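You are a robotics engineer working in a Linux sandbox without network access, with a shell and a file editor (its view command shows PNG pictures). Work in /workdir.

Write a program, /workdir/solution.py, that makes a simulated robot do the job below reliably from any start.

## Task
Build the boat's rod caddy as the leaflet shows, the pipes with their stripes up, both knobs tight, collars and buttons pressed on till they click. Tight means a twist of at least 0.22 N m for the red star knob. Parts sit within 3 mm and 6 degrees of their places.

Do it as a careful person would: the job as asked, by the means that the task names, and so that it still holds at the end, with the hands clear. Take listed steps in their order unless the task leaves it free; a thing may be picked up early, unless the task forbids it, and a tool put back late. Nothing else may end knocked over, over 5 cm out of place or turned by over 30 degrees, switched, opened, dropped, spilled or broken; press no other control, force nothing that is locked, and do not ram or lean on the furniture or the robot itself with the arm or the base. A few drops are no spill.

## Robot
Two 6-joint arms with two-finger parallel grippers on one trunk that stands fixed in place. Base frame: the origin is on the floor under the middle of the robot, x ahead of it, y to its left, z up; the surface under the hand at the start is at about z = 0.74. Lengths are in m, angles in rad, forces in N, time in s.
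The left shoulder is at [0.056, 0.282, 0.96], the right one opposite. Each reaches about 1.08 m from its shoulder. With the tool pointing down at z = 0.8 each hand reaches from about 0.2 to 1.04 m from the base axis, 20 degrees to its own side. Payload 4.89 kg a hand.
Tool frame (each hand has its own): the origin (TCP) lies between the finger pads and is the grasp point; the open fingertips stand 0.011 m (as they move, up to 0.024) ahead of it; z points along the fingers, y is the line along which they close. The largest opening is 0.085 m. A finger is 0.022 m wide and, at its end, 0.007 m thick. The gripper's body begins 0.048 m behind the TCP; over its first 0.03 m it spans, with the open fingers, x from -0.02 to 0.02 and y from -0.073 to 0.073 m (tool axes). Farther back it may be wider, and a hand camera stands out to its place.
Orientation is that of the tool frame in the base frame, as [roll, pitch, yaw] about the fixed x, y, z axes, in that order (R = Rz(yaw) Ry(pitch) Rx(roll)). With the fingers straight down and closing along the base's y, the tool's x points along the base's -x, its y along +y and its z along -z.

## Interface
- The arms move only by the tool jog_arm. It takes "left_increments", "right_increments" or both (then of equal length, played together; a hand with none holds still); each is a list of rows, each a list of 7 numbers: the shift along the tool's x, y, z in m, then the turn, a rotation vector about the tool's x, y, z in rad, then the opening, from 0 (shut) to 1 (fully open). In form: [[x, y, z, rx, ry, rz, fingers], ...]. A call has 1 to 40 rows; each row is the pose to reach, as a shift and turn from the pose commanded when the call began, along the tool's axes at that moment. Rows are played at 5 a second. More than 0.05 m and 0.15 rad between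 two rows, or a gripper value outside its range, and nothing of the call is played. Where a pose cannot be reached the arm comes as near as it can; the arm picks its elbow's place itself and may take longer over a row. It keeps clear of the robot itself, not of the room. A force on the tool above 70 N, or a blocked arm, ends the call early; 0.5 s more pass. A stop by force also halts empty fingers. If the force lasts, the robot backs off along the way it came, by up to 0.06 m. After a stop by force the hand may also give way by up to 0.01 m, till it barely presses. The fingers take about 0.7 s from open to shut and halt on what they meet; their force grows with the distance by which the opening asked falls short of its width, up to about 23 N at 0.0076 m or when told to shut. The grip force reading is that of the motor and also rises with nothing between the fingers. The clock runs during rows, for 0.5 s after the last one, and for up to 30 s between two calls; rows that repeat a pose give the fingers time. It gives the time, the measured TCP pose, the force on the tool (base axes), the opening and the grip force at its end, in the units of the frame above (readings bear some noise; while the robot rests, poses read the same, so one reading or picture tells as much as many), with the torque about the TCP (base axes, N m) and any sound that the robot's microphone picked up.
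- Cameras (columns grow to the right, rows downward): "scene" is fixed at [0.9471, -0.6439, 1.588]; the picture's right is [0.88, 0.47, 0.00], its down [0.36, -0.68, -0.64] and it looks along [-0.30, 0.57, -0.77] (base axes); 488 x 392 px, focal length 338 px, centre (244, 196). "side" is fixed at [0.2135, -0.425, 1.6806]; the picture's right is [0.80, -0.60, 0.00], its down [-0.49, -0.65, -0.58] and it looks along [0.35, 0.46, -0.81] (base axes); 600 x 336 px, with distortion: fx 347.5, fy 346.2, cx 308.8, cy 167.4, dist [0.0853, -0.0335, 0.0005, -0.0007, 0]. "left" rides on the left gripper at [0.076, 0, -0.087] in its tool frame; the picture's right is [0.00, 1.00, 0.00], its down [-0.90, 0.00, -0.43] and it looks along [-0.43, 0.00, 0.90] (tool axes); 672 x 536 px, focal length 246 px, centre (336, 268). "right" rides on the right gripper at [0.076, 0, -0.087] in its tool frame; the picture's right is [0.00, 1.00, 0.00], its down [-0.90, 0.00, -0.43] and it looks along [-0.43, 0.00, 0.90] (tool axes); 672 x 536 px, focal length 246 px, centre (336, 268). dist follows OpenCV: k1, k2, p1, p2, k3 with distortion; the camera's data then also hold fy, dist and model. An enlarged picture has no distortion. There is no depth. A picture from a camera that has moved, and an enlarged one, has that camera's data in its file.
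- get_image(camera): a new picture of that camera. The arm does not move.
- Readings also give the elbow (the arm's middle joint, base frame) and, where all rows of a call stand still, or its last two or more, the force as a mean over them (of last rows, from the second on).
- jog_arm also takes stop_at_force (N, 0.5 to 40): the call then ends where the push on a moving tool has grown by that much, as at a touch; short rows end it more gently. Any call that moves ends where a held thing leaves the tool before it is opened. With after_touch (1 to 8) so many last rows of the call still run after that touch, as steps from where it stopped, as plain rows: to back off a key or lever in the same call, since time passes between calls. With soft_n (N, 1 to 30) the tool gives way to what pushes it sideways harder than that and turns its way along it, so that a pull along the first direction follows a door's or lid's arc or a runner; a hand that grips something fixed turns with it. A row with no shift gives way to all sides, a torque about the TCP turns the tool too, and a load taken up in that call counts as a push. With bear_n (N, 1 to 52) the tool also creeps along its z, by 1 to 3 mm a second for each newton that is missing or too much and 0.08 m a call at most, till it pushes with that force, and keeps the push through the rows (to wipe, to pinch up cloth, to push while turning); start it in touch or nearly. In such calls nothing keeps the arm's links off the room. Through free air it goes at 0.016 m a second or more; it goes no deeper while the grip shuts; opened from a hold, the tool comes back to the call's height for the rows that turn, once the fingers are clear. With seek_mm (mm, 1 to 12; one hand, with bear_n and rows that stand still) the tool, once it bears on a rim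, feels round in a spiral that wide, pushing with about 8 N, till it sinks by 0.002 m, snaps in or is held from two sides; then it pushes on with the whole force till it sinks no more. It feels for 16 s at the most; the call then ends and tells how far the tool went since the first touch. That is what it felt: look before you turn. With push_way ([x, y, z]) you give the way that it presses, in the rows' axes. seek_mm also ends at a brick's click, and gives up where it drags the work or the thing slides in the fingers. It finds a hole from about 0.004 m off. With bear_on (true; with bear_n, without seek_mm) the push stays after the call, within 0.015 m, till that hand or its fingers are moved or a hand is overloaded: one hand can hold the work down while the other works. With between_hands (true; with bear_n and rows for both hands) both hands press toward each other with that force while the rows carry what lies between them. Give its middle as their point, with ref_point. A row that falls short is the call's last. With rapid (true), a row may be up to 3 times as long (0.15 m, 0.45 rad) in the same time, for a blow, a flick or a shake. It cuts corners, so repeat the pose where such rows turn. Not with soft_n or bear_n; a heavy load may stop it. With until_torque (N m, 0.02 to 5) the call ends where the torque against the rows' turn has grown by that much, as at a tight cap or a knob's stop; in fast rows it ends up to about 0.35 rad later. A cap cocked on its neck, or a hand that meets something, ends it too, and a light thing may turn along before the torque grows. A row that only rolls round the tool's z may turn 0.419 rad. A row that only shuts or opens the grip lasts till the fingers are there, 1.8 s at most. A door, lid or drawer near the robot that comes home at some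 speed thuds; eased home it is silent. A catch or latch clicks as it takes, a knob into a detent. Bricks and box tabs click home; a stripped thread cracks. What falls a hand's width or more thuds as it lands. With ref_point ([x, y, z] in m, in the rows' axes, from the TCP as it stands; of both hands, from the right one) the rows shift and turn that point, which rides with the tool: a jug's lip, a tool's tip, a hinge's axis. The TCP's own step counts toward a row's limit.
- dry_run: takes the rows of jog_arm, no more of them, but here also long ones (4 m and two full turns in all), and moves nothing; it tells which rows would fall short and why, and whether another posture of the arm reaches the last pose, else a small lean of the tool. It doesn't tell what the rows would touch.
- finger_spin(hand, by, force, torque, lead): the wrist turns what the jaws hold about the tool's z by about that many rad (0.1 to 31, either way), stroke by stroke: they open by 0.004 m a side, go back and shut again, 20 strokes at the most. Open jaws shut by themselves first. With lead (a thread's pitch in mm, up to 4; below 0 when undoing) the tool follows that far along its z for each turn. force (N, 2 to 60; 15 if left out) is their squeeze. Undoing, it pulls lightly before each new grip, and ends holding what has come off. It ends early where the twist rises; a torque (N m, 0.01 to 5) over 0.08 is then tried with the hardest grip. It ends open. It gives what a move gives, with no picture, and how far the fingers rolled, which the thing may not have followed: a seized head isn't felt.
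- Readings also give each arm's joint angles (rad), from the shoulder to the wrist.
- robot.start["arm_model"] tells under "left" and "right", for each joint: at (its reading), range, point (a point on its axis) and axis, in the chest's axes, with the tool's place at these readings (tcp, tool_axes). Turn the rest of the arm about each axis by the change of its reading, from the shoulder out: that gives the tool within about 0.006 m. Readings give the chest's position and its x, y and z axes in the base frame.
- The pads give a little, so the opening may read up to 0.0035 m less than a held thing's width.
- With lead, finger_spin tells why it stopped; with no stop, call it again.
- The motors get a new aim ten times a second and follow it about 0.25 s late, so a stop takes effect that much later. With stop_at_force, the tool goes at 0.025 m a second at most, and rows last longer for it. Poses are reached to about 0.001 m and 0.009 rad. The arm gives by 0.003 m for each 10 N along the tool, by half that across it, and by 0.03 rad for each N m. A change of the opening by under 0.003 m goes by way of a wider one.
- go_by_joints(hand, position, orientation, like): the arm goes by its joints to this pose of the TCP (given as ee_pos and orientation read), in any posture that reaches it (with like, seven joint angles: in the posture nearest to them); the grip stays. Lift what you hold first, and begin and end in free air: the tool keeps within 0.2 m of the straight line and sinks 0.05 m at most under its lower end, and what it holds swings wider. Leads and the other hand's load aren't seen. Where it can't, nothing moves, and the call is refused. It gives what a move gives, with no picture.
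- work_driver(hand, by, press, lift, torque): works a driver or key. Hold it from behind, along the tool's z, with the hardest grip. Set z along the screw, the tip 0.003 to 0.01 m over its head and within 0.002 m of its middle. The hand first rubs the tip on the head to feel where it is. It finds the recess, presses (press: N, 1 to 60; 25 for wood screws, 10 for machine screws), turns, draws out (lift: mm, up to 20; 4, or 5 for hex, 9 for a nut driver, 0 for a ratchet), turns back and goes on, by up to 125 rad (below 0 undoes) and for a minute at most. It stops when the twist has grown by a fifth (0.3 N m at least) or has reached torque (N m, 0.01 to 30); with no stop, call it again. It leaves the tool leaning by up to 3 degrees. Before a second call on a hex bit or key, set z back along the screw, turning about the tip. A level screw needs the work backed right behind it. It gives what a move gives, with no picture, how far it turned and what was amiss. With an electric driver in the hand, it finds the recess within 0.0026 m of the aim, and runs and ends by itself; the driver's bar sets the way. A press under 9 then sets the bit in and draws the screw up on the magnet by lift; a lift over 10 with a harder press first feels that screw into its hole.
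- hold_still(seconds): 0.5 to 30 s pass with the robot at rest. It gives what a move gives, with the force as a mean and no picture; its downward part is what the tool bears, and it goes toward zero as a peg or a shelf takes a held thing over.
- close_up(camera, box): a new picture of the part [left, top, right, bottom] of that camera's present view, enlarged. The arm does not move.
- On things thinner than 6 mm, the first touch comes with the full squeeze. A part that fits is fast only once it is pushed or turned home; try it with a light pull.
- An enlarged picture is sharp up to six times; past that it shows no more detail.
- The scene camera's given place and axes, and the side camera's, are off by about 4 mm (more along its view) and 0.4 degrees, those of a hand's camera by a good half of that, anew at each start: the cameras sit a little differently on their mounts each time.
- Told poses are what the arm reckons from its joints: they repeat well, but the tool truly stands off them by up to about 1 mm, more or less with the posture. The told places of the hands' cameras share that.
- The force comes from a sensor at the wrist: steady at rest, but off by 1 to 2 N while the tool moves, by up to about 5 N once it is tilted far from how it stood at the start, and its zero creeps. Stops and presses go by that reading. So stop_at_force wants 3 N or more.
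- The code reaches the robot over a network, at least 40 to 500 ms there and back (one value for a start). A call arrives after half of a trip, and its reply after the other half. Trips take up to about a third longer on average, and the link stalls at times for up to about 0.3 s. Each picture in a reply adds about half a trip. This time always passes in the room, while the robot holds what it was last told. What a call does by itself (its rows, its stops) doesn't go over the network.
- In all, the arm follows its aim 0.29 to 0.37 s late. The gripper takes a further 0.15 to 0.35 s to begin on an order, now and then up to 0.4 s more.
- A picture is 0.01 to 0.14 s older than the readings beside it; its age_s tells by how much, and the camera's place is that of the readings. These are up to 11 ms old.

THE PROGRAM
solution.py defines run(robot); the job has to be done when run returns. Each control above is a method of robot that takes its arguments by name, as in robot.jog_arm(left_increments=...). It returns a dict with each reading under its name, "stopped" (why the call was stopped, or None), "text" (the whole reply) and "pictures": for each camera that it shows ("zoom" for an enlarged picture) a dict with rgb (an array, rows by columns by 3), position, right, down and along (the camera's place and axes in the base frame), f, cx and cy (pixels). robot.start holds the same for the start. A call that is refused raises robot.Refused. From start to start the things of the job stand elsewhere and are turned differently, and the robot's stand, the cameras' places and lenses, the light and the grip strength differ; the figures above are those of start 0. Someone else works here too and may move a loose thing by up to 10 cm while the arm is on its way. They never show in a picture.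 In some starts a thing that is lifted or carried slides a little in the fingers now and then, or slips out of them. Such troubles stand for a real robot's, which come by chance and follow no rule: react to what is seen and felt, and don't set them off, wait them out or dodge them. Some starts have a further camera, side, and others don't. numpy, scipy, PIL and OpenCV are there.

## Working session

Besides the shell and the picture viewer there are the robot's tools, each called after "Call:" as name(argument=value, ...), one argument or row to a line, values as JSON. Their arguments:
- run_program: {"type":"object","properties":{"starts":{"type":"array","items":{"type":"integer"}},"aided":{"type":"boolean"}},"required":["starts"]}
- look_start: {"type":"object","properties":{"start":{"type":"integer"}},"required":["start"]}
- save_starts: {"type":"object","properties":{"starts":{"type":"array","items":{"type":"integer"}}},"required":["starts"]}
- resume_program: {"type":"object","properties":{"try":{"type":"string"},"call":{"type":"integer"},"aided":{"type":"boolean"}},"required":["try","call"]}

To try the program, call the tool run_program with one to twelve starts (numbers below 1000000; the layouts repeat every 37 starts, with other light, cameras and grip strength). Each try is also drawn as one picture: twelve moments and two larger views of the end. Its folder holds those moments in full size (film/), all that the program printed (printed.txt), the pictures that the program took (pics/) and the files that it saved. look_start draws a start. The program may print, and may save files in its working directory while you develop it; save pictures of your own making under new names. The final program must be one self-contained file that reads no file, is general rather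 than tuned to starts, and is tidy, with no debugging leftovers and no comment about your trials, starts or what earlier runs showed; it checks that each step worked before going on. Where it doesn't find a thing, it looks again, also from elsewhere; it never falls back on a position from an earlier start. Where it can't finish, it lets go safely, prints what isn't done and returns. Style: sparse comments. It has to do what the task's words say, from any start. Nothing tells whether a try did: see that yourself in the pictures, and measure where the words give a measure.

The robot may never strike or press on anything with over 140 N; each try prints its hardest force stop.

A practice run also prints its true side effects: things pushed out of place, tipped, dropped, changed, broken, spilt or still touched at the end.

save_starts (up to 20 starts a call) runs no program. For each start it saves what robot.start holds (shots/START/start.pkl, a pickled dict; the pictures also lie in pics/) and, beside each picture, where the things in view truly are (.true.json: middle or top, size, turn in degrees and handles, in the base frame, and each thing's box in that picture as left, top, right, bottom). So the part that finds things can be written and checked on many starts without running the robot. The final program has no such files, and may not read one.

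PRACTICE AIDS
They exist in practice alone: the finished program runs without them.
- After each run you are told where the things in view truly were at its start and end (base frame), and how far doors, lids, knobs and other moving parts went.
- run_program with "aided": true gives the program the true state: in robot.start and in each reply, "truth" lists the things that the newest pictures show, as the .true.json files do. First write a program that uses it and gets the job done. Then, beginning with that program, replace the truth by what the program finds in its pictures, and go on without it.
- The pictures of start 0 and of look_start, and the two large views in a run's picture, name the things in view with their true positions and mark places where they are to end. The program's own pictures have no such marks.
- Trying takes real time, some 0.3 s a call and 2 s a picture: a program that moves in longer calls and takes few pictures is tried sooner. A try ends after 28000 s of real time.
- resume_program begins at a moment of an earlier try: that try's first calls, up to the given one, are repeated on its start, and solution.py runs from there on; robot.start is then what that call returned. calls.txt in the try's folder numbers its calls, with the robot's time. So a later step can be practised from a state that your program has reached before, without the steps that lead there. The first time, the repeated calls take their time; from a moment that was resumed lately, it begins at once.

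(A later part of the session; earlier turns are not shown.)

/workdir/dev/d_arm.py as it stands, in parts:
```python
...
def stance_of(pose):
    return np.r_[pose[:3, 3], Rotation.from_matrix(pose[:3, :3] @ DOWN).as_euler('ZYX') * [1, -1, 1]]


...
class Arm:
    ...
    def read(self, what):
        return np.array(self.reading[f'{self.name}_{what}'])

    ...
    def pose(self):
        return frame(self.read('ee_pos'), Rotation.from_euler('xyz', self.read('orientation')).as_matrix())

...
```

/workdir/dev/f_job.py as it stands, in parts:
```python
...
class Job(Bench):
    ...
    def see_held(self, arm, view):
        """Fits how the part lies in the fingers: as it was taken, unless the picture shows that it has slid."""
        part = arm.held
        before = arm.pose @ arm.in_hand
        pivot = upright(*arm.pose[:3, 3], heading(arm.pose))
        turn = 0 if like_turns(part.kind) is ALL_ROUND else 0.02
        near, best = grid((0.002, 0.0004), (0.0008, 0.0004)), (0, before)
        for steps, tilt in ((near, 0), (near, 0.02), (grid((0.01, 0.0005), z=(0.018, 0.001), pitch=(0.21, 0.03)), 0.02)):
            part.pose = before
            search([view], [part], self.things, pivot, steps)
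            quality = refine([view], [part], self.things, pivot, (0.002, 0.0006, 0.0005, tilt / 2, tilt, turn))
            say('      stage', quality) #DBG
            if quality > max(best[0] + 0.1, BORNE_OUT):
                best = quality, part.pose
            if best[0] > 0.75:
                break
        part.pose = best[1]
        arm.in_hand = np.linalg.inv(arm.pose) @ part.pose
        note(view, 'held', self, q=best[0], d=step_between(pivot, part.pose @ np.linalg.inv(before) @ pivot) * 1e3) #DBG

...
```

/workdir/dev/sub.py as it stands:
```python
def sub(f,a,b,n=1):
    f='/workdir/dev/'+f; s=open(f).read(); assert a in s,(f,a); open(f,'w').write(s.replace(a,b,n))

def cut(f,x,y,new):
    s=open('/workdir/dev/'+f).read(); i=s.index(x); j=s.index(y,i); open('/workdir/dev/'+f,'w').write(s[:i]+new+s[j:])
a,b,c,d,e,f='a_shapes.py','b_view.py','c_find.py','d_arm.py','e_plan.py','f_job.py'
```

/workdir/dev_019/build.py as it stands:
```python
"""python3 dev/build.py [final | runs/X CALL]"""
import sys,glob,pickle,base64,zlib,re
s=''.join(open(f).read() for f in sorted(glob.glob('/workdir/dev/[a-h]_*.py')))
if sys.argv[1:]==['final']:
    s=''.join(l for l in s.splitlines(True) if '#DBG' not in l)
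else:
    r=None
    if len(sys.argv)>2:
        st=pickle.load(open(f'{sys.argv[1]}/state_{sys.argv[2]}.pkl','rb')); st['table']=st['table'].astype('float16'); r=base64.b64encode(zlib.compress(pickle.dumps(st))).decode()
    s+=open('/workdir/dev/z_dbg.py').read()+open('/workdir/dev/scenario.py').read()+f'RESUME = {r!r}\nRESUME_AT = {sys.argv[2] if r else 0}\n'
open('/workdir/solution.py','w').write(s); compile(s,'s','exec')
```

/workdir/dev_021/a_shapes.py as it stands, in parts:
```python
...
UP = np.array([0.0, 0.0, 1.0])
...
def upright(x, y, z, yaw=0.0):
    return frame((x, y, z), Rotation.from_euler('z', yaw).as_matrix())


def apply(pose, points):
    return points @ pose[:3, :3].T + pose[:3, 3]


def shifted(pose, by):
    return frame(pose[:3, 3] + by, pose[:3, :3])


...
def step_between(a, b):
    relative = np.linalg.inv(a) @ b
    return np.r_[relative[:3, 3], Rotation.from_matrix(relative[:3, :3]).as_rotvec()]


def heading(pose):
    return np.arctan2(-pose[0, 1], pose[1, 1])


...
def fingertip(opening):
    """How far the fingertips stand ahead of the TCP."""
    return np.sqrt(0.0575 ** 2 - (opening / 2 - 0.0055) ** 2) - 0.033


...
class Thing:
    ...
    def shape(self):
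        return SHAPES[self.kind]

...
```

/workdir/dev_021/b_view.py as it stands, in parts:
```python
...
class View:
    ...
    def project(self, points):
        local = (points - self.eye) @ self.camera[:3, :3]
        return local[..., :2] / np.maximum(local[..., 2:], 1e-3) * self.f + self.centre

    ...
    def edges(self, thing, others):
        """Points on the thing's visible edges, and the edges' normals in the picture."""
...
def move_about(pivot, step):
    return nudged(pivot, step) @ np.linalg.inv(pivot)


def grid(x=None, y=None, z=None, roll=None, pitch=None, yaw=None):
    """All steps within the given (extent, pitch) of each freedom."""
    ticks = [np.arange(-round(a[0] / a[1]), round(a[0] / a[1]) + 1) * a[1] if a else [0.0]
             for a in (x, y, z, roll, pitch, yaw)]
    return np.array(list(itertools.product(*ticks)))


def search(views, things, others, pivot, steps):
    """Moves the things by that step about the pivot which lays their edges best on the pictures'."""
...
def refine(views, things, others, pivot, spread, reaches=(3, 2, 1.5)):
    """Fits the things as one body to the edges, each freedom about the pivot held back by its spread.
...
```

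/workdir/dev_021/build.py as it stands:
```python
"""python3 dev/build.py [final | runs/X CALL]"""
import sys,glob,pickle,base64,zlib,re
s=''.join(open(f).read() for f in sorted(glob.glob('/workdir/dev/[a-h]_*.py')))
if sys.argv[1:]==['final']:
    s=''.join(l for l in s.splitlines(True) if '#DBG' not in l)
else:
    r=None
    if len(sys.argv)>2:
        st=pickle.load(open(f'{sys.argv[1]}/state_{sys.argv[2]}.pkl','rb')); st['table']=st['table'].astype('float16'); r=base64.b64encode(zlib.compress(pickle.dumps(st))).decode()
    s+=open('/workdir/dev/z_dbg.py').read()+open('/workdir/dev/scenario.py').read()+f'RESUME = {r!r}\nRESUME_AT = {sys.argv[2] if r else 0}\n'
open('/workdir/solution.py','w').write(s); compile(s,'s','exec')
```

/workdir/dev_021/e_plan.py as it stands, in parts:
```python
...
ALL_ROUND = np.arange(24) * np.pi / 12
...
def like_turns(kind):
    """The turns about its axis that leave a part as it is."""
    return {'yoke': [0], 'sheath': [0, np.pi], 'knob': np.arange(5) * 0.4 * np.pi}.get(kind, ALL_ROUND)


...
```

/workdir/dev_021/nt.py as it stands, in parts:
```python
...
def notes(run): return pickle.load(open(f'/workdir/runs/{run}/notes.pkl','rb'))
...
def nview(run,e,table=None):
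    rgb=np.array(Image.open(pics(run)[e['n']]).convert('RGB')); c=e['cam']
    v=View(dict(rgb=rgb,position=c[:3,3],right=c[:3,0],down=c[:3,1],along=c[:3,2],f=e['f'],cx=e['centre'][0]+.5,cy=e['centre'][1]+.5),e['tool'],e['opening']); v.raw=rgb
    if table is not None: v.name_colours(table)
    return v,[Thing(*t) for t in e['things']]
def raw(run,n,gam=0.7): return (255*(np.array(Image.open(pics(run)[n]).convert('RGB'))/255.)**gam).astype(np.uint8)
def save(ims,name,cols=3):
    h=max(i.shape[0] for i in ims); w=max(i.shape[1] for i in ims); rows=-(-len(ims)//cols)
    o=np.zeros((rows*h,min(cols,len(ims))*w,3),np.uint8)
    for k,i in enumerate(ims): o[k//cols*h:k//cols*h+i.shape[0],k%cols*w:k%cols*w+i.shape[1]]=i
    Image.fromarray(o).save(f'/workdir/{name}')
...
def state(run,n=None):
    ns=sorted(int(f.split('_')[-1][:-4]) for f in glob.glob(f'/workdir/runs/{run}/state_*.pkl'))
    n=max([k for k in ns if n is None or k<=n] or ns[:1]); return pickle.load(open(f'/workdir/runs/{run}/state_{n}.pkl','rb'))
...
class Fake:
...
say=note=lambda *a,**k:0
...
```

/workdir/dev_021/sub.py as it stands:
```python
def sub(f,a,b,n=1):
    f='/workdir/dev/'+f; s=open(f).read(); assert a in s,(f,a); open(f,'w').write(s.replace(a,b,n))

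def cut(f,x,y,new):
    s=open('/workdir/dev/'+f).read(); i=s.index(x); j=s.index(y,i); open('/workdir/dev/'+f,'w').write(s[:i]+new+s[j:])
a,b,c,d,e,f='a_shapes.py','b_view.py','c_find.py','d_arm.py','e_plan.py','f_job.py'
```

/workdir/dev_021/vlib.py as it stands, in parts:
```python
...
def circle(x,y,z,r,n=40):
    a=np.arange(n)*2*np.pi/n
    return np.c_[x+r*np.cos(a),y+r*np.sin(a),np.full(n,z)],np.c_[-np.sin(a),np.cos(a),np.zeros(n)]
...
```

View /workdir/m.png

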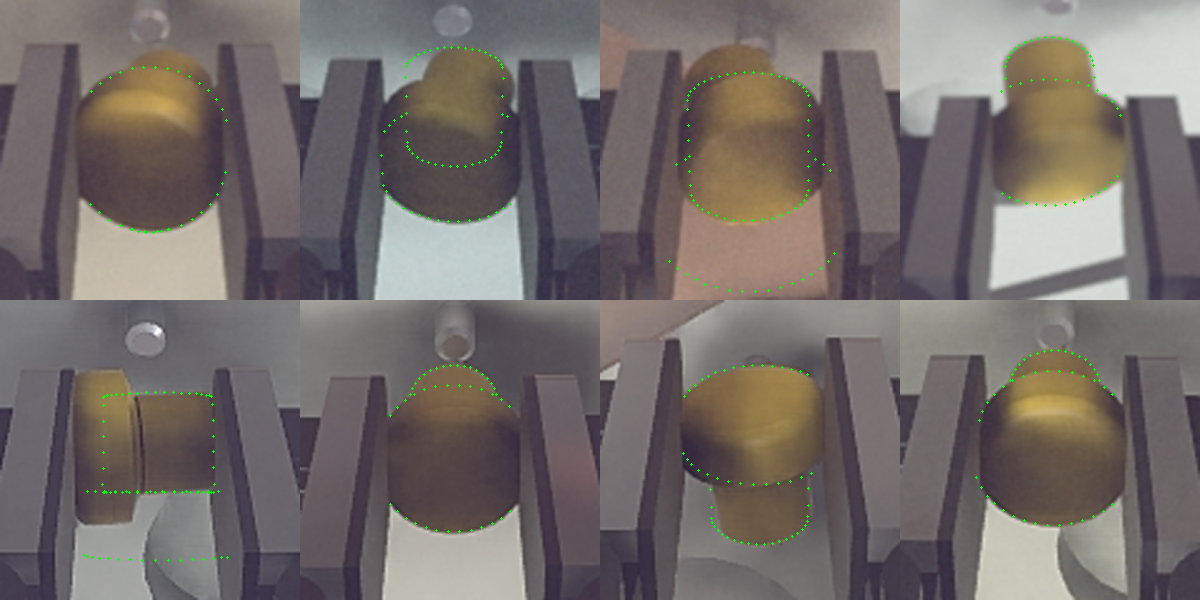

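```bash
cd /workdir; for p in "021_start41 47 70" "021_start14 70 87"; do set -- $p; echo $1; awk -v a=$2 -v b=$3 '$1>=a && $1<=b' runs/$1/trace.txt | cut -c1-215; awk -F'[# ]' -v a=$2 -v b=$3 '$2>=a && $2<=b' runs/$1/log.txt | grep -v stage| cut -c1-150; done; grep -h -A4 '== button' runs/021_*/log.txt runs/019_*/log.txt | grep gripped | awk '{print $3}' | sort | uniq -c
```

```text
021_start41
47 t120.9 jog_arm l {'stop_at_force': 6} n29 [ 19.48   0.   138.64  -0.     0.    -0.    32.6 ] -> [655.6 445.9 816. ] F[-0.2, 0.9, -0.5] M[-0.1, -0.03, 0.0] w0.0331 g0.0 
48 tNone close_up l {'camera': 'left'} 
49 t123.1 jog_arm l  n2 [-0.43  0.91  1.07  0.    0.   -0.01 32.6 ] -> [654.9 446.8 814.9] F[-0.1, 0.8, -0.1] M[-0.1, -0.01, 0.0] w0.0331 g0.2 
50 t125.9 jog_arm l {'stop_at_force': 6} n10 [ 6.04  0.   42.94  0.    0.    0.   32.6 ] -> [655.4 446.9 771.7] F[-0.7, 0.6, 0.1] M[-0.09, -0.09, -0.01] w0.0331 g0.0 
51 t127.6 jog_arm l  n2 [0. 0. 0. 0. 0. 0. 0.] -> [655.4 446.9 771.7] F[-0.7, 0.5, 0.3] M[-0.07, -0.1, -0.01] w0.0196 g31.8 
52 t129.2 jog_arm l {'stop_at_force': 15} n4 [ -1.81   0.   -12.87   0.     0.     0.     0.  ] -> [655.3 446.7 785.1] F[-0.6, 0.2, -0.9] M[-0.02, -0.07, -0.02] w0.0196 g32.2 
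53 t133.9 jog_arm l  n19 [ 189.01  -73.45 -133.      0.19   -0.      1.3     0.  ] -> [673.1 228.7 889.6] F[0.3, 0.6, 0.4] M[-0.08, 0.07, 0.0] w0.0196 g31.8 
54 t138.0 jog_arm l {'stop_at_force': 6} n16 [10.19  0.   71.79 -0.    0.   -0.    0.  ] -> [673.1 228.8 817.2] F[-0.3, 0.5, 1.0] M[-0.06, -0.02, 0.01] w0.0196 g31.9 
55 tNone close_up l {'camera': 'left'} 
56 t139.8 jog_arm l  n2 [ 0.98 -0.15  9.81  0.    0.01 -0.    0.  ] -> [673.1 228.8 807.5] F[-0.2, -0.3, -0.2] M[0.06, -0.02, 0.02] w0.0196 g31.6 
57 t141.1 jog_arm l  n2 [-0.44 -0.11  0.21 -0.   -0.   -0.    0.  ] -> [674.  228.1 806.9] F[-0.4, 0.0, 0.8] M[0.0, -0.05, 0.01] w0.0196 g32.0 
58 t142.3 jog_arm l  n2 [ 0.37  0.59 -0.51 -0.   -0.   -0.    0.  ] -> [673.7 229.2 807.6] F[0.0, -0.1, 0.4] M[0.02, 0.01, 0.01] w0.0196 g31.7 
59 t145.0 jog_arm l {'stop_at_force': 11} n13 [ 2.25 -0.   15.84  0.   -0.    0.    0.  ] -> [674.2 228.7 801.9] F[-0.5, -1.0, 0.5] M[0.02, -0.08, 0.0] w0.0196 g31.6 stopped in row 10 (left hand): the force on the t
60 t146.2 jog_arm l  n2 [-0.41 -0.01 -2.97 -0.    0.   -0.    0.  ] -> [673.7 229.4 804.9] F[0.2, 0.1, 0.4] M[0.0, 0.05, 0.01] w0.0196 g31.3 
61 tNone close_up l {'camera': 'left'} 
62 t148.1 jog_arm l  n2 [-0.15 -0.44  0.2  -0.   -0.    0.    0.  ] -> [674.5 228.4 805.2] F[0.0, 0.2, -0.2] M[-0.03, 0.0, 0.0] w0.0196 g32.0 
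63 t149.3 jog_arm l  n2 [0.68 0.56 0.38 0.   0.01 0.   0.  ] -> [673.8 229.5 804. ] F[0.7, 0.0, 0.2] M[0.0, 0.1, 0.01] w0.0196 g32.1 
64 t150.5 jog_arm l  n2 [-0.18 -0.54 -0.71 -0.   -0.    0.    0.  ] -> [673.7 229.2 805.2] F[-0.3, -0.2, 0.7] M[0.03, -0.03, 0.02] w0.0196 g32.2 
65 t154.4 jog_arm l {'stop_at_force': 11} n15 [ 1.9  0.  13.4 -0.   0.  -0.   0. ] -> [674.4 228.  796.7] F[0.2, -4.1, 9.1] M[-0.02, -0.09, 0.0] w0.0196 g31.9 
66 t158.7 jog_arm l {'stop_at_force': 20} n17 [ 1.67  0.   11.78 -0.    0.   -0.    0.  ] -> [674.7 229.3 791.3] F[-2.6, 1.0, 25.6] M[0.0, 0.06, 0.03] w0.0196 g31.5 heard: snap 
67 t160.7 jog_arm l  n2 [ 0.   0.   0.   0.  -0.  -0.  28.6] -> [674.8 229.2 790.4] F[-0.6, -0.2, 0.5] M[0.03, -0.07, 0.02] w0.0293 g0.0 
68 t162.3 jog_arm l  n4 [ -5.89  -0.22 -39.24  -0.     0.    -0.    28.6 ] -> [673.9 228.8 818.8] F[0.3, -0.3, -0.2] M[0.05, 0.04, 0.01] w0.0293 g0.0 
69 tNone close_up l {'camera': 'left'} 
70 t167.1 jog_arm l  n17 [-196.47  182.76 -109.02    0.29   -0.25    1.01   32.6 ] -> [853.5 411.8 955.1] F[0.3, -1.0, 1.6] M[0.23, 0.11, 0.01] w0.0331 g0.1 
#48    support button 1.0 [21.5  9.5  0.4]
#48    above q=0.86 d=[-0.84  0.36  0.    0.    0.    0.  ]
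#51    gripped 0.0196 31.8 [-0.34 -0.46 -0.02 -2.1  -1.37 -3.56]
#55    caddy q=1.0 d=[ 0.46  0.46 -0.1   0.    0.    0.95]
#55    held q=0.53 d=[ 0.78  0.63  0.25 -0.   -0.   -0.  ]
#58    settled [ 0.05  0.46  0.23 -1.58  3.   -0.75]
#59    lowered 10.5 [-0.5 -1.   0.5] [ 0.02 -0.08  0.  ] True False
#61    caddy q=0.98 d=[-0.14  0.3  -0.13  0.    0.    0.07]
#61    held q=0.49 d=[ 0.53  0.02  0.13 -0.    0.    0.  ]
#64    settled [-0.27  0.19  0.46 -1.58  3.   -0.  ]
#65    lowered 5.5 [ 0.2 -4.1  9.1] [-0.02 -0.09  0.  ] False False
#66    pressed 791.3 [-2.6  1.  25.6] True
#69    caddy q=1.0 d=[ 0.03  0.54  0.01  0.    0.   -0.79]
#69    seated q=1.0 d=[ 0.52 -0.31 -0.17]
#69    RESULT True True
#69 checkpoint t 162.3
#69 == button 12.5 left cost 2.20 [ 0.85  0.41  0.77 -1.05  0.42  0.  ] [-0.52  0.42 -0.  ]
021_start14
70 t164.7 jog_arm l  n2 [ 0.  0.  0.  0. -0.  0.  0.] -> [904.6  59.  771.7] F[-0.5, 0.1, -0.2] M[-0.06, -0.12, 0.03] w0.0195 g32.6 
71 t166.2 jog_arm l {'stop_at_force': 15} n4 [ -1.81   0.   -12.87   0.    -0.     0.     0.  ] -> [904.6  59.3 784.6] F[-0.6, 0.4, -1.1] M[-0.07, -0.08, -0.01] w0.0195 g32.8 
72 t173.4 jog_arm l  n32 [ 201.74   20.44 -181.75    0.39    0.      2.59    0.  ] -> [678.6  80.1 935.1] F[0.5, 0.3, 0.3] M[0.0, 0.08, 0.03] w0.0195 g32.6 
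73 t179.2 jog_arm l {'stop_at_force': 6} n25 [ 17.34   0.   116.29   0.    -0.    -0.     0.  ] -> [678.   79.6 817.5] F[1.3, 0.2, -0.1] M[-0.02, 0.18, 0.02] w0.0195 g32.3 
74 tNone close_up l {'camera': 'left'} 
75 t180.6 jog_arm l  n2 [ 3.6   0.04  9.24  0.    0.   -0.    0.  ] -> [679.8  81.1 808.4] F[1.0, 0.3, 0.2] M[-0.03, 0.14, 0.02] w0.0195 g33.0 
76 t181.8 jog_arm l  n2 [-0.05  0.45  0.58  0.    0.   -0.    0.  ] -> [680.4  80.3 807.6] F[0.7, 0.4, 0.0] M[-0.04, 0.1, 0.03] w0.0195 g32.8 
77 t182.9 jog_arm l  n2 [-0.28 -0.54 -0.19  0.    0.   -0.    0.  ] -> [679.7  80.8 807.4] F[0.9, 0.7, 0.4] M[-0.08, 0.12, 0.05] w0.0195 g32.6 
78 t185.4 jog_arm l {'stop_at_force': 11} n13 [ 2.36  0.   15.83  0.    0.    0.    0.  ] -> [680.3  80.5 802.8] F[1.8, -1.0, 1.3] M[-0.08, 0.11, 0.03] w0.0195 g33.0 stopped in row 10 (left hand): the force on the t
79 t186.6 jog_arm l  n2 [-0.43 -0.01 -2.97 -0.    0.   -0.    0.  ] -> [679.4  80.2 805.1] F[0.7, -0.1, -0.4] M[0.02, 0.12, 0.02] w0.0195 g32.4 
80 tNone close_up l {'camera': 'left'} 
81 t188.1 jog_arm l  n2 [ 1.11  0.48  2.37 -0.01 -0.03  0.    0.  ] -> [680.3  80.  802.8] F[0.9, 0.2, 0.3] M[-0.02, 0.11, 0.02] w0.0195 g32.9 
82 t191.5 jog_arm l {'stop_at_force': 11} n15 [ 2.42 -0.03 13.74  0.    0.    0.    0.  ] -> [681.7  79.2 796.3] F[3.4, -2.1, -0.2] M[-0.11, 0.08, 0.04] w0.0195 g32.5 stopped in row 14 (left hand): the force on the 
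83 t195.6 jog_arm l {'stop_at_force': 20} n17 [ 2.05 -0.18 11.72 -0.    0.   -0.    0.  ] -> [681.3  79.5 792.7] F[-1.6, -0.8, 16.8] M[-0.03, 0.19, 0.01] w0.0195 g32.7 heard: snap 
84 t197.6 jog_arm l  n2 [ 0.   0.   0.  -0.   0.  -0.  28.6] -> [681.2  79.6 792.5] F[0.9, -0.2, 0.0] M[0.05, 0.13, 0.01] w0.0293 g0.1 
85 t199.1 jog_arm l  n4 [ -7.16   0.51 -40.51  -0.    -0.    -0.    28.6 ] -> [680.7  80.3 826.1] F[0.6, 0.2, -0.8] M[-0.02, 0.11, 0.01] w0.0293 g0.1 
86 tNone close_up l {'camera': 'left'} 
87 t205.0 jog_arm l  n19 [-169.73  173.55 -100.11   -0.11    0.15   -1.31   62.2 ] -> [ 636.9 -144.   954.9] F[0.0, 0.6, 0.1] M[-0.08, 0.01, 0.04] w0.062 g0.1 
#70    gripped 0.0195 32.6 [-0.4   0.25 -0.01  0.36 -8.37 -1.57]
#74    caddy q=0.88 d=[ 0.36 -0.06 -0.37  0.    0.   -0.57]
#74    held q=0.92 d=[ 1.77  0.35 -0.5  -0.    0.   -0.  ]
#77    settled [ 0.01 -0.51 -0.44 -8.5   3.   -0.49]
#78    lowered 11.0 [ 1.8 -1.   1.3] [-0.08  0.11  0.03] True False
#80    caddy q=0.84 d=[ 0.04  0.26 -0.51  0.    0.    0.31]
#80    held q=0.56 d=[-0.86 -0.25  3.08 -2.43 26.67 -0.04]
#81    settled [ 0.18  0.14  0.22 -0.86 -3.33  0.16]
#82    lowered 7.7 [ 3.4 -2.1 -0.2] [-0.11  0.08  0.04] True False
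#83    pressed 792.7 [-1.6 -0.8 16.8] True
#86    caddy q=0.91 d=[-0.33 -0.23 -0.32  0.    0.   -1.53]
#86    seated q=0.85 d=[ 0.23 -0.47  0.91]
#86    RESULT True True
#86 checkpoint t 199.1
#86 == cup 125 left cost 1.57 [ 0.64 -0.14  0.78 -1.31 -0.    0.  ] [ 0.52 -0.    0.  ]
     13 0.0195
     28 0.0196
      9 0.0197
      3 0.0198
      4 0.0199
     15 0.02
      3 0.0201
```

```bash
cd /workdir; cat > /tmp/v.py <<'E'
exec(open('/workdir/dev/nt.py').read())
for d in sorted(glob.glob('/workdir/runs/021_*')+glob.glob('/workdir/runs/019_*')):
    run=os.path.basename(d); out=[]
    st=state(run)
    for e in notes(run):
        if e['tag']!='held' or e['things'][e['held']][0]!='button': continue
        v,things=nview(run,e,st['arms'][0][3]); part=things[e['held']]; before=part.pose.copy()
        q0=refine([v],[part],things,upright(*apply(before,UP*.0145),heading(e['tool'])),(0.002,0.0006,0.001,0,0,0))
        mid=apply(before,UP*.0145); pivot=upright(*mid,heading(e['tool'])); part.pose=upright(*(mid-UP*.0145))
        search([v],[part],things,pivot,grid((0.004,0.0005),(0.001,0.0005),(0.006,0.001),(0.42,0.06)))
        piv=upright(*apply(part.pose,UP*.0145),heading(e['tool']))
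        q=refine([v],[part],things,piv,(0.002,0.0006,0.001,0.1,0.1,0))
        ax=part.pose[:3,2]@pivot[:3,:3]
        out.append(f"#{e['n']} {q0:.2f}>{q:.2f} r{ax[1]:+.2f} p{ax[0]:+.2f}")
    print(run[4:],' | '.join(out))
E
python3 /tmp/v.py
```

```text
start10 #38 0.96>0.96 r+0.01 p+0.01 | #57 0.98>0.98 r+0.00 p-0.00 | #76 0.94>0.94 r-0.00 p+0.02
start11 #38 0.98>0.98 r-0.00 p-0.00 | #57 0.94>0.96 r-0.02 p+0.00 | #76 0.94>0.94 r-0.01 p-0.00
start12 #67 0.92>0.96 r-0.02 p+0.01 | #104 0.98>0.98 r+0.01 p-0.01 | #134 0.93>0.98 r-0.00 p+0.01 | #152 0.90>0.91 r+0.03 p-0.01 | #167 0.95>0.98 r-0.02 p-0.01
start13 #38 0.96>0.96 r-0.02 p+0.01 | #85 0.82>0.94 r-0.02 p-0.04 | #114 0.95>0.95 r-0.02 p+0.01 | #130 0.83>0.83 r-0.01 p+0.00
start14 #57 0.84>0.88 r-0.02 p-0.00 | #73 0.86>0.95 r-0.02 p-0.01 | #89 0.93>0.94 r-0.01 p+0.01
start15 #39 0.90>0.96 r+0.01 p+0.00 | #84 0.97>0.97 r+0.09 p+0.01 | #102 1.00>1.00 r+0.00 p+0.01
start16 #52 0.96>0.91 r-0.00 p+0.00 | #71 0.96>0.98 r+0.00 p+0.00 | #91 0.96>0.98 r+0.01 p+0.00
start4 #38 0.84>0.87 r+0.01 p+0.01 | #57 0.88>0.89 r+0.04 p-0.01 | #76 0.72>0.91 r+0.10 p+0.02
start6 #38 0.98>0.98 r+0.00 p-0.00 | #57 0.85>0.84 r-0.01 p+0.02 | #75 0.96>0.92 r-0.00 p+0.01
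start7 #64 0.98>0.98 r-0.00 p-0.02 | #81 0.92>0.92 r+0.01 p-0.00 | #100 0.86>0.95 r-0.01 p-0.00
start8 #39 0.84>0.90 r+0.03 p+0.00 | #58 0.89>0.98 r+0.05 p-0.01 | #77 0.87>0.91 r+0.04 p-0.01
start9 #37 0.83>0.83 r-0.01 p+0.00 | #57 0.90>0.96 r+0.03 p-0.00 | #76 0.92>0.94 r+0.00 p+0.00
start14 #38 0.85>0.87 r-0.03 p+0.00 | #56 0.88>0.88 r-0.04 p+0.01 | #74 0.94>0.98 r+0.00 p-0.01 | #80 0.57>0.98 r+0.24 p-0.03
start41 #38 0.98>0.98 r-0.00 p+0.01 | #55 0.57>0.91 r-0.20 p-0.01 | #61 0.45>0.89 r-0.20 p-0.00 | #80 0.91>0.93 r-0.03 p+0.01
start43 #38 0.84>0.84 r+0.02 p+0.00 | #57 0.86>0.91 r+0.02 p-0.01 | #76 0.88>0.96 r+0.03 p-0.01
start44 #37 0.86>0.92 r-0.03 p+0.01 | #92 0.90>0.92 r-0.01 p+0.01 | #152 0.95>0.91 r-0.05 p-0.00
start45 #38 0.94>0.94 r+0.03 p+0.00 | #57 0.96>0.96 r+0.00 p+0.01 | #74 0.95>0.97 r+0.01 p-0.00
start46 #37 0.87>0.85 r-0.00 p+0.02 | #56 0.93>0.96 r+0.00 p+0.01 | #73 0.93>0.96 r-0.01 p+0.01
start47 #38 0.88>0.92 r+0.01 p+0.01 | #57 0.90>0.98 r+0.01 p+0.01 | #76 0.90>0.97 r+0.02 p+0.01
start48 #38 0.96>0.94 r+0.01 p+0.00 | #56 0.96>0.98 r-0.00 p+0.00 | #73 0.92>0.92 r+0.01 p-0.01
start49 #38 0.78>0.88 r-0.21 p-0.06 | #78 0.25>0.41 r+0.16 p-0.05 | #94 0.83>0.89 r+0.01 p+0.09 | #109 0.92>0.90 r-0.01 p+0.01 | #127 0.73>0.89 r+0.26 p-0.06 | #146 0.79>0.91 r-0.08 p-0.01
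start51 #38 0.88>0.88 r+0.01 p-0.00 | #56 0.86>0.86 r-0.00 p-0.00 | #74 0.94>0.91 r-0.00 p-0.01
start52 #38 0.96>0.98 r-0.01 p+0.00 | #57 0.94>0.94 r+0.00 p+0.01 | #75 0.88>0.89 r+0.01 p+0.01
start53 #38 0.96>0.96 r-0.00 p+0.01 | #57 0.94>0.93 r+0.02 p-0.00 | #76 0.96>0.98 r+0.00 p+0.01
```

```bash
cd /workdir; cat > /tmp/p.py <<'E'
exec(open('/workdir/dev/sub.py').read())
cut(f,"""        pivot = upright(*arm.pose[:3, 3], heading(arm.pose))
        turn = 0 if""","""            say('      stage'""","""        pivot = upright(*apply(arm.pose, UP * (fingertip(arm.opening) - 0.008)), heading(arm.pose))
        turn = 0 if like_turns(part.kind) is ALL_ROUND else 0.02
        near, best = grid((0.002, 0.0004), (0.0008, 0.0004)), (0, before)
        slid = grid((0.01, 0.0005), z=(0.018, 0.001), pitch=(0.21, 0.03))
        stages = [(near, 0, 0), (near, 0.01, 0.02), (slid, 0.01, 0.02)]
        if part.kind == 'button':
            stages[1] = grid((0.004, 0.0005), z=(0.006, 0.001), roll=(0.3, 0.06)), 0.1, 0.02
        for steps, roll, pitch in stages:
            part.pose = before
            search([view], [part], self.things, pivot, steps)
            quality = refine([view], [part], self.things, pivot, (0.002, 0.0006, 0.0005, roll, pitch, turn))
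""")
E
python3 /tmp/p.py; python3 dev/build.py; cat > /tmp/v.py <<'E'
exec(open('/workdir/dev/nt.py').read())
class A: pass
bad=0
for run in ('021_start49','021_start41','021_start14','021_start51'):
    st=state(run); N=notes(run)
    for e in N:
        if e['tag']!='held': continue
        v,things=nview(run,e,st['arms'][0][3]); part=things[e['held']]; was=part.pose.copy()
        arm=A(); arm.held=part; arm.pose=e['tool']; arm.opening=e['opening']
        start=upright(*(apply(was,UP*.0145)-UP*.0145),heading(was)) if part.kind=='button' else shifted(was,[.0007,0,0])
        arm.in_hand=np.linalg.inv(arm.pose)@start
        job=Job(Fake()); job.things=things; res={}
        note=lambda *a,**k: res.update(k)
        job.see_held(arm,v); d=step_between(was,part.pose)*1e3
        if abs(d[:3]).max()>.7 or abs(d[3:]).max()>15: print(run,e['n'],part.kind,round(res['q'],2),d.round(1))
E
python3 /tmp/v.py
```

```text
021_start49 78 button 0.43 [   19.5     4.1    11.4     7.8 -1447.1     5.3]
021_start49 94 button 0.81 [  3.4  -0.1  -0.1 -30.7 -98.6  -2.1]
021_start49 127 button 0.98 [ 4.1  0.2 -9.9  3.6 47.5  0.1]
021_start49 439 pipe 0.69 [-0.1  0.5  1.9  4.1 -1.3  0. ]
021_start41 55 button 0.89 [ -0.6   2.2   1.2 188.6  -2.9  -0. ]
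021_start41 61 button 0.87 [ -1.6   2.2   1.9 184.2  -8.7   0.6]
021_start14 80 button 1.0 [   2.8   -3.2   -1.7 -232.2  -41.6   -5. ]
```

```bash
cd /workdir; awk -F'[# ]' '$2>=120 && $2<=136' runs/021_start49/log.txt | cut -c1-150; cat > /tmp/v.py <<'E'
exec(open('/workdir/dev/nt.py').read())
class A: pass
ims=[]
for run,n in (('021_start49',127),('021_start49',38),('021_start49',146)):
    st=state(run); e=[e for e in notes(run) if e['tag']=='held' and e['n']==n][0]
    v,things=nview(run,e,st['arms'][0][3]); part=things[e['held']]; was=part.pose.copy()
    arm=A(); arm.held=part; arm.pose=e['tool']; arm.opening=e['opening']
    print(apply(np.linalg.inv(e['tool']),apply(was,UP*.0145))*1e3, stance_of(e['tool']))
    start=upright(*(apply(e['tool'],UP*.0155)-UP*.0145),heading(was))
    arm.in_hand=np.linalg.inv(arm.pose)@start
    job=Job(Fake()); job.things=things; res={}
    say=lambda *a:print(*a,end='; '); note=lambda *a,**k: res.update(k)
    job.see_held(arm,v); print(res)
    im=raw(run,n); c=v.project(apply(was,UP*.0145)[None])[0]; x,y=np.clip(c,60,np.array(im.shape[1::-1])-60).astype(int)
    im=cv2.resize(im[y-60:y+60,x-60:x+60],(300,300),interpolation=cv2.INTER_CUBIC)
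    for px in v.project(v.edges(part,things)[0]): cv2.circle(im,tuple(((px-[x-60,y-60]+.5)*2.5).astype(int).tolist()),1,(0,255,0),-1)
    ims.append(im)
save(ims,'m.png',4)
E
python3 /tmp/v.py
```

```text
#120    support button 1.0 [10.  5. -1.]
#120    above q=0.74 d=[ 0.06 -0.64  0.    0.    0.    0.  ]
#123    gripped 0.02 42.3 [ 0.16 -0.15  0.8  -0.29  1.75 -0.39]
#127    caddy q=1.0 d=[ 0.08 -0.68 -0.19  0.    0.    0.72]
#127       stage 0.7273
#127       stage 0.7273
#127       stage 0.8
#127    held q=0.73 d=[-1.   -1.   -0.33  0.    0.    0.  ]
#130    settled [-0.74 -0.15  0.27 -3.45  0.   -0.  ]
#131    lowered 3.1 [-0.5 -0.4  7. ] [0.02 0.19 0.01] False False
#132    pressed 793.4 [-1.  -1.1  4.3] True
#135    caddy q=1.0 d=[-0.18 -0.02 -0.28  0.    0.    0.45]
#135    seated q=0.79 d=[ 0.27  0.61 -2.51]
#135    RESULT True True
#135 checkpoint t 349.9
#135 == button 12.5 left cost 1.91 [ 0.63  0.34  0.77  0.26 -0.14  0.  ] [ 0.26 -0.14  0.  ]
[ 0.69 -1.   18.45] [ 0.68  0.28  0.82  1.3  -0.28 -0.  ]
      stage 0.5862068965517241;       stage 0.75;       stage 0.78125; {'q': np.float64(0.75), 'd': array([  -0.56,   -0.49,   -4.89, -260.73,   -2.89,   -0.44])}
[-6.55 -0.34 22.3 ] [ 0.68  0.13  0.81 -0.27  0.    0.  ]
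      stage 0.5384615384615384;       stage 0.56;       stage 0.75; {'q': np.float64(0.75), 'd': array([   6.84,   -0.34,   -6.87,   -0.43, -215.98,    0.04])}
[-0.57 -1.04 17.37] [ 0.68  0.2   0.82  0.26 -0.14  0.  ]
      stage 0.8222222222222222; {'q': np.float64(0.8222222222222222), 'd': array([-0.46, -0.98, -0.4 ,  0.  , -0.  , -0.  ])}
```

View /workdir/m.png

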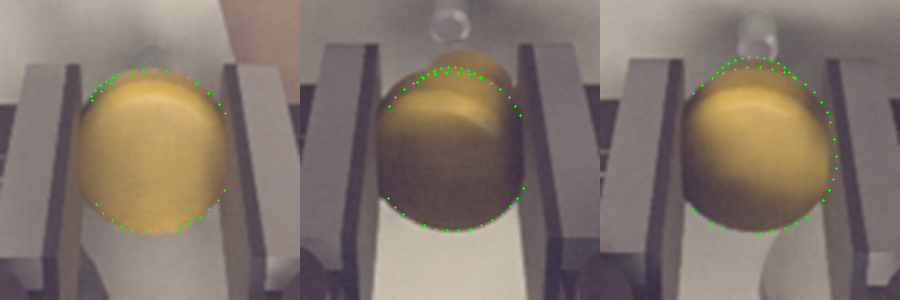

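```bash
cd /workdir; cat > /tmp/v.py <<'E'
exec(open('/workdir/dev/nt.py').read())
for d in sorted(glob.glob('/workdir/runs/021_*')+glob.glob('/workdir/runs/019_*')):
    run=os.path.basename(d); st=state(run); L=open(d+'/log.txt').read()
    for e in notes(run):
        if e['tag']!='held' or e['things'][e['held']][0]!='button': continue
        v,things=nview(run,e,st['arms'][0][3]); part=things[e['held']]
        dd=np.array([float(x) for x in re.search(rf"#{e['n']} +held q=\S+ d=\[([^\]]*)",L)[1].split()])*1e-3
        before=np.linalg.inv(move_about(upright(*e['tool'][:3,3],heading(e['tool'])),dd))@part.pose
        if before[2,2]<.95: continue
        pivot=upright(*apply(before,UP*.0145),heading(e['tool'])); out=[]
        near=grid((0.002,0.0004),(0.0008,0.0004)); slid=grid((0.005,0.0005),(0.0008,0.0004),(0.008,0.001))
        for roll,steps in ((0,near),(0,slid),(-.2,slid),(.2,slid),(-.2,near),(.2,near)):
            part.pose=move_about(pivot,np.r_[0,0,0,roll,0,0])@before
            search([v],[part],things,pivot,steps)
            q=refine([v],[part],things,pivot,(0.002,0.0006,0.002,0.05*(roll!=0),0.02*(roll!=0),0)); m=len(v.edges(part,things)[0])
            out.append((q,m,(apply(part.pose,UP*.0145)-pivot[:3,3])[2]*1e3))
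        S=[(q-.5)*m for q,m,_ in out]
        if out[0][0]<.85 or max(S)>S[0]+4: print(run[4:],e['n'],f"lean{stance_of(e['tool'])[4]:+.2f}",' | '.join(f"{q:.2f} {s:4.0f} z{z:+.0f}" for (q,m,z),s in zip(out,S)))
E
python3 /tmp/v.py
```

```text
start13 85 lean-0.70 0.82   11 z-2 | 0.88   13 z-3 | 0.97   14 z-5 | 0.94   13 z-4 | 0.87   11 z-3 | 0.87   11 z-2
start13 130 lean-0.14 0.83   14 z-1 | 0.83   14 z-1 | 0.67    7 z-1 | 0.72   10 z-1 | 0.69    8 z-1 | 0.70    9 z-1
start14 57 lean+0.00 0.84   18 z-1 | 0.84   18 z-2 | 0.62    6 z-1 | 0.61    6 z-2 | 0.62    6 z-1 | 0.53    2 z-1
start15 84 lean-0.28 0.96   13 z-1 | 0.97   14 z-1 | 0.97   17 z-1 | 1.00   18 z-1 | 1.00   18 z-1 | 1.00   17 z-0
start4 38 lean-0.00 0.84   18 z-1 | 0.84   18 z-2 | 0.57    4 z-1 | 0.55    2 z-3 | 0.43   -4 z-1 | 0.58    4 z-0
start4 76 lean+0.43 0.50    0 z-1 | 0.69   10 z-4 | 0.80   16 z-4 | 0.48   -1 z-4 | 0.61    5 z-1 | 0.25  -13 z+0
start6 57 lean+0.13 0.84   17 z-0 | 0.84   17 z-0 | 0.58    4 z-0 | 0.71   11 z+0 | 0.59    5 z+1 | 0.69   10 z+0
start8 39 lean-0.01 0.84   18 z-1 | 0.86   19 z-1 | 0.58    4 z-1 | 0.57    3 z-4 | 0.54    2 z-0 | 0.74   11 z-1
start9 37 lean+0.00 0.83   16 z-0 | 0.83   16 z-0 | 0.60    5 z+3 | 0.58    4 z-3 | 0.59    5 z+2 | 0.54    2 z-1
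start14 38 lean-0.14 0.85   16 z-2 | 0.83   15 z-3 | 0.70    8 z-2 | 0.57    3 z+1 | 0.74   10 z-2 | 0.65    7 z-0
start14 80 lean+0.14 0.45   -2 z+1 | 0.66    8 z+3 | 1.00   26 z+1 | 0.46   -2 z-4 | 1.00   26 z+1 | 0.51    1 z+0
start41 55 lean+0.15 0.58    4 z+1 | 0.62    6 z+1 | 0.50    0 z+5 | 0.91   22 z+1 | 0.45   -3 z+1 | 0.91   22 z+1
start41 61 lean+0.14 0.51    0 z+1 | 0.55    3 z+2 | 0.42   -5 z+5 | 0.89   20 z+1 | 0.42   -5 z+1 | 0.89   21 z+1
start43 38 lean-0.00 0.84   18 z-1 | 0.84   18 z-1 | 0.58    4 z-2 | 0.58    4 z-1 | 0.62    6 z-1 | 0.62    6 z-0
start47 76 lean+0.42 0.90   24 z-1 | 0.90   24 z-1 | 0.98   28 z-1 | 0.67   10 z-1 | 0.97   27 z-1 | 0.65    8 z-1
start49 38 lean+0.00 0.55    3 z+0 | 0.49   -1 z-1 | 0.55    2 z-3 | 0.78   14 z-1 | 0.39   -6 z+1 | 0.80   15 z-1
start49 94 lean+0.76 0.53    2 z+0 | 0.56    4 z+0 | 0.58    5 z-0 | 0.57    4 z+0 | 0.31  -12 z-0 | 0.53    2 z+0
start49 127 lean-0.28 0.73    8 z-1 | 0.94   15 z-10 | 0.95   17 z-10 | 0.95   18 z-9 | 0.86   14 z-1 | 0.89   14 z-1
start49 146 lean-0.14 0.79   14 z-1 | 0.79   14 z-1 | 0.57    3 z-7 | 0.57    3 z-6 | 0.75   11 z+0 | 0.84   15 z-1
```

```bash
cd /workdir; cat > /tmp/p.py <<'E'
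exec(open('/workdir/dev/sub.py').read())
cut(f,"""        near, best = grid((0.002, 0.0004), (0.0008, 0.0004)), (0, before)""","""        for steps, roll, pitch in stages""","""        near, best, enough = grid((0.002, 0.0004), (0.0008, 0.0004)), (0, before), 0.75
        slid = grid((0.01, 0.0005), z=(0.018, 0.001), pitch=(0.21, 0.03))
        stages = [(near, 0, 0), (near, 0.01, 0.02), (slid, 0.01, 0.02)]
        if part.kind == 'button':
            # Held by its thin cap, it may be cocked to either side.
            cocked = [(near + [0, 0, 0, side, 0, 0], 0.05, 0.02) for side in (0.2, -0.2)]
            stages, enough = [stages[0], *cocked, (grid((0.005, 0.0005), z=(0.008, 0.001)), 0.05, 0.02)], 0.65
""")
sub(f,"if best[0] > 0.75:","if best[0] > enough:")
E
python3 /tmp/p.py; python3 dev/build.py; cat > /tmp/v.py <<'E'
exec(open('/workdir/dev/nt.py').read())
class A: pass
for d in sorted(glob.glob('/workdir/runs/021_*')+glob.glob('/workdir/runs/019_start1*')+glob.glob('/workdir/runs/019_start4')):
    run=os.path.basename(d); st=state(run); L=open(d+'/log.txt').read()
    for e in notes(run):
        if e['tag']!='held': continue
        v,things=nview(run,e,st['arms'][0][3]); part=things[e['held']]; was=part.pose.copy()
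        dd=np.array([float(x) for x in re.search(rf"#{e['n']} +held q=\S+ d=\[([^\]]*)",L)[1].split()])*1e-3
        before=np.linalg.inv(move_about(upright(*e['tool'][:3,3],heading(e['tool'])),dd))@part.pose
        arm=A(); arm.held=part; arm.pose=e['tool']; arm.opening=e['opening']; arm.in_hand=np.linalg.inv(arm.pose)@before
        job=Job(Fake()); job.things=things; res={}
        note=lambda *a,**k: res.update(k)
        job.see_held(arm,v); dv=step_between(was,part.pose)*1e3
        if abs(dv[:2]).max()>.6 or abs(dv[2])>1.5 or abs(dv[3:]).max()>15: print(run,e['n'],part.kind,round(res['q'],2),res['d'].round(1),'change',dv.round(1))
E
python3 /tmp/v.py
```

```text
019_start4 76 button 0.88 [  2.9  -0.1  -3.9 -82.3   9.6  -0. ] change [  1.   -0.5  -0.5 -72.5 -23.   -0.6]
021_start14 80 button 1.0 [   1.3    0.2    0.2 -231.2  -15.6   -1.6] change [   3.3   -3.2   -2.3 -228.7  -42.2   -5.6]
021_start41 55 button 0.91 [  0.9  -0.2   0.3 201.   -2.9   0.3] change [  0.1   2.3   0.4 201.   -2.9  -0.9]
021_start41 61 button 0.91 [  0.   -0.8   0.3 201.   -1.8   0.2] change [ -0.5   2.2   0.6 201.   -1.8   0.8]
021_start41 363 pipe 0.64 [-1.   0.3 -8.8  0.3 22.3  0. ] change [-1.6 -0.1 -0.8 -0.3 16.3  0.1]
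021_start49 38 button 0.9 [  1.8  -1.3  -0.2 213.  -24.2   2.4] change [ -6.2   2.    7.9 214.  190.8 -21.5]
021_start49 78 button 0.66 [  0.3  -0.6   0.  186.5  -0.7   0.1] change [ -1.7   0.3   0.3  -0.9 186.5   0.8]
021_start49 94 button 0.7 [ 6.5  0.1 -0.1  3.9 30.1 -0. ] change [   4.4   -0.1   -0.2    2.2 -106.4   -0.2]
```

```bash
cd /workdir; rm -rf dev_021; cp -r dev dev_025; cat dev/scenario.py; tail -3 solution.py
```

```text
def scenario(job): pass
def scenario(job): pass
RESUME = None
RESUME_AT = 0
```

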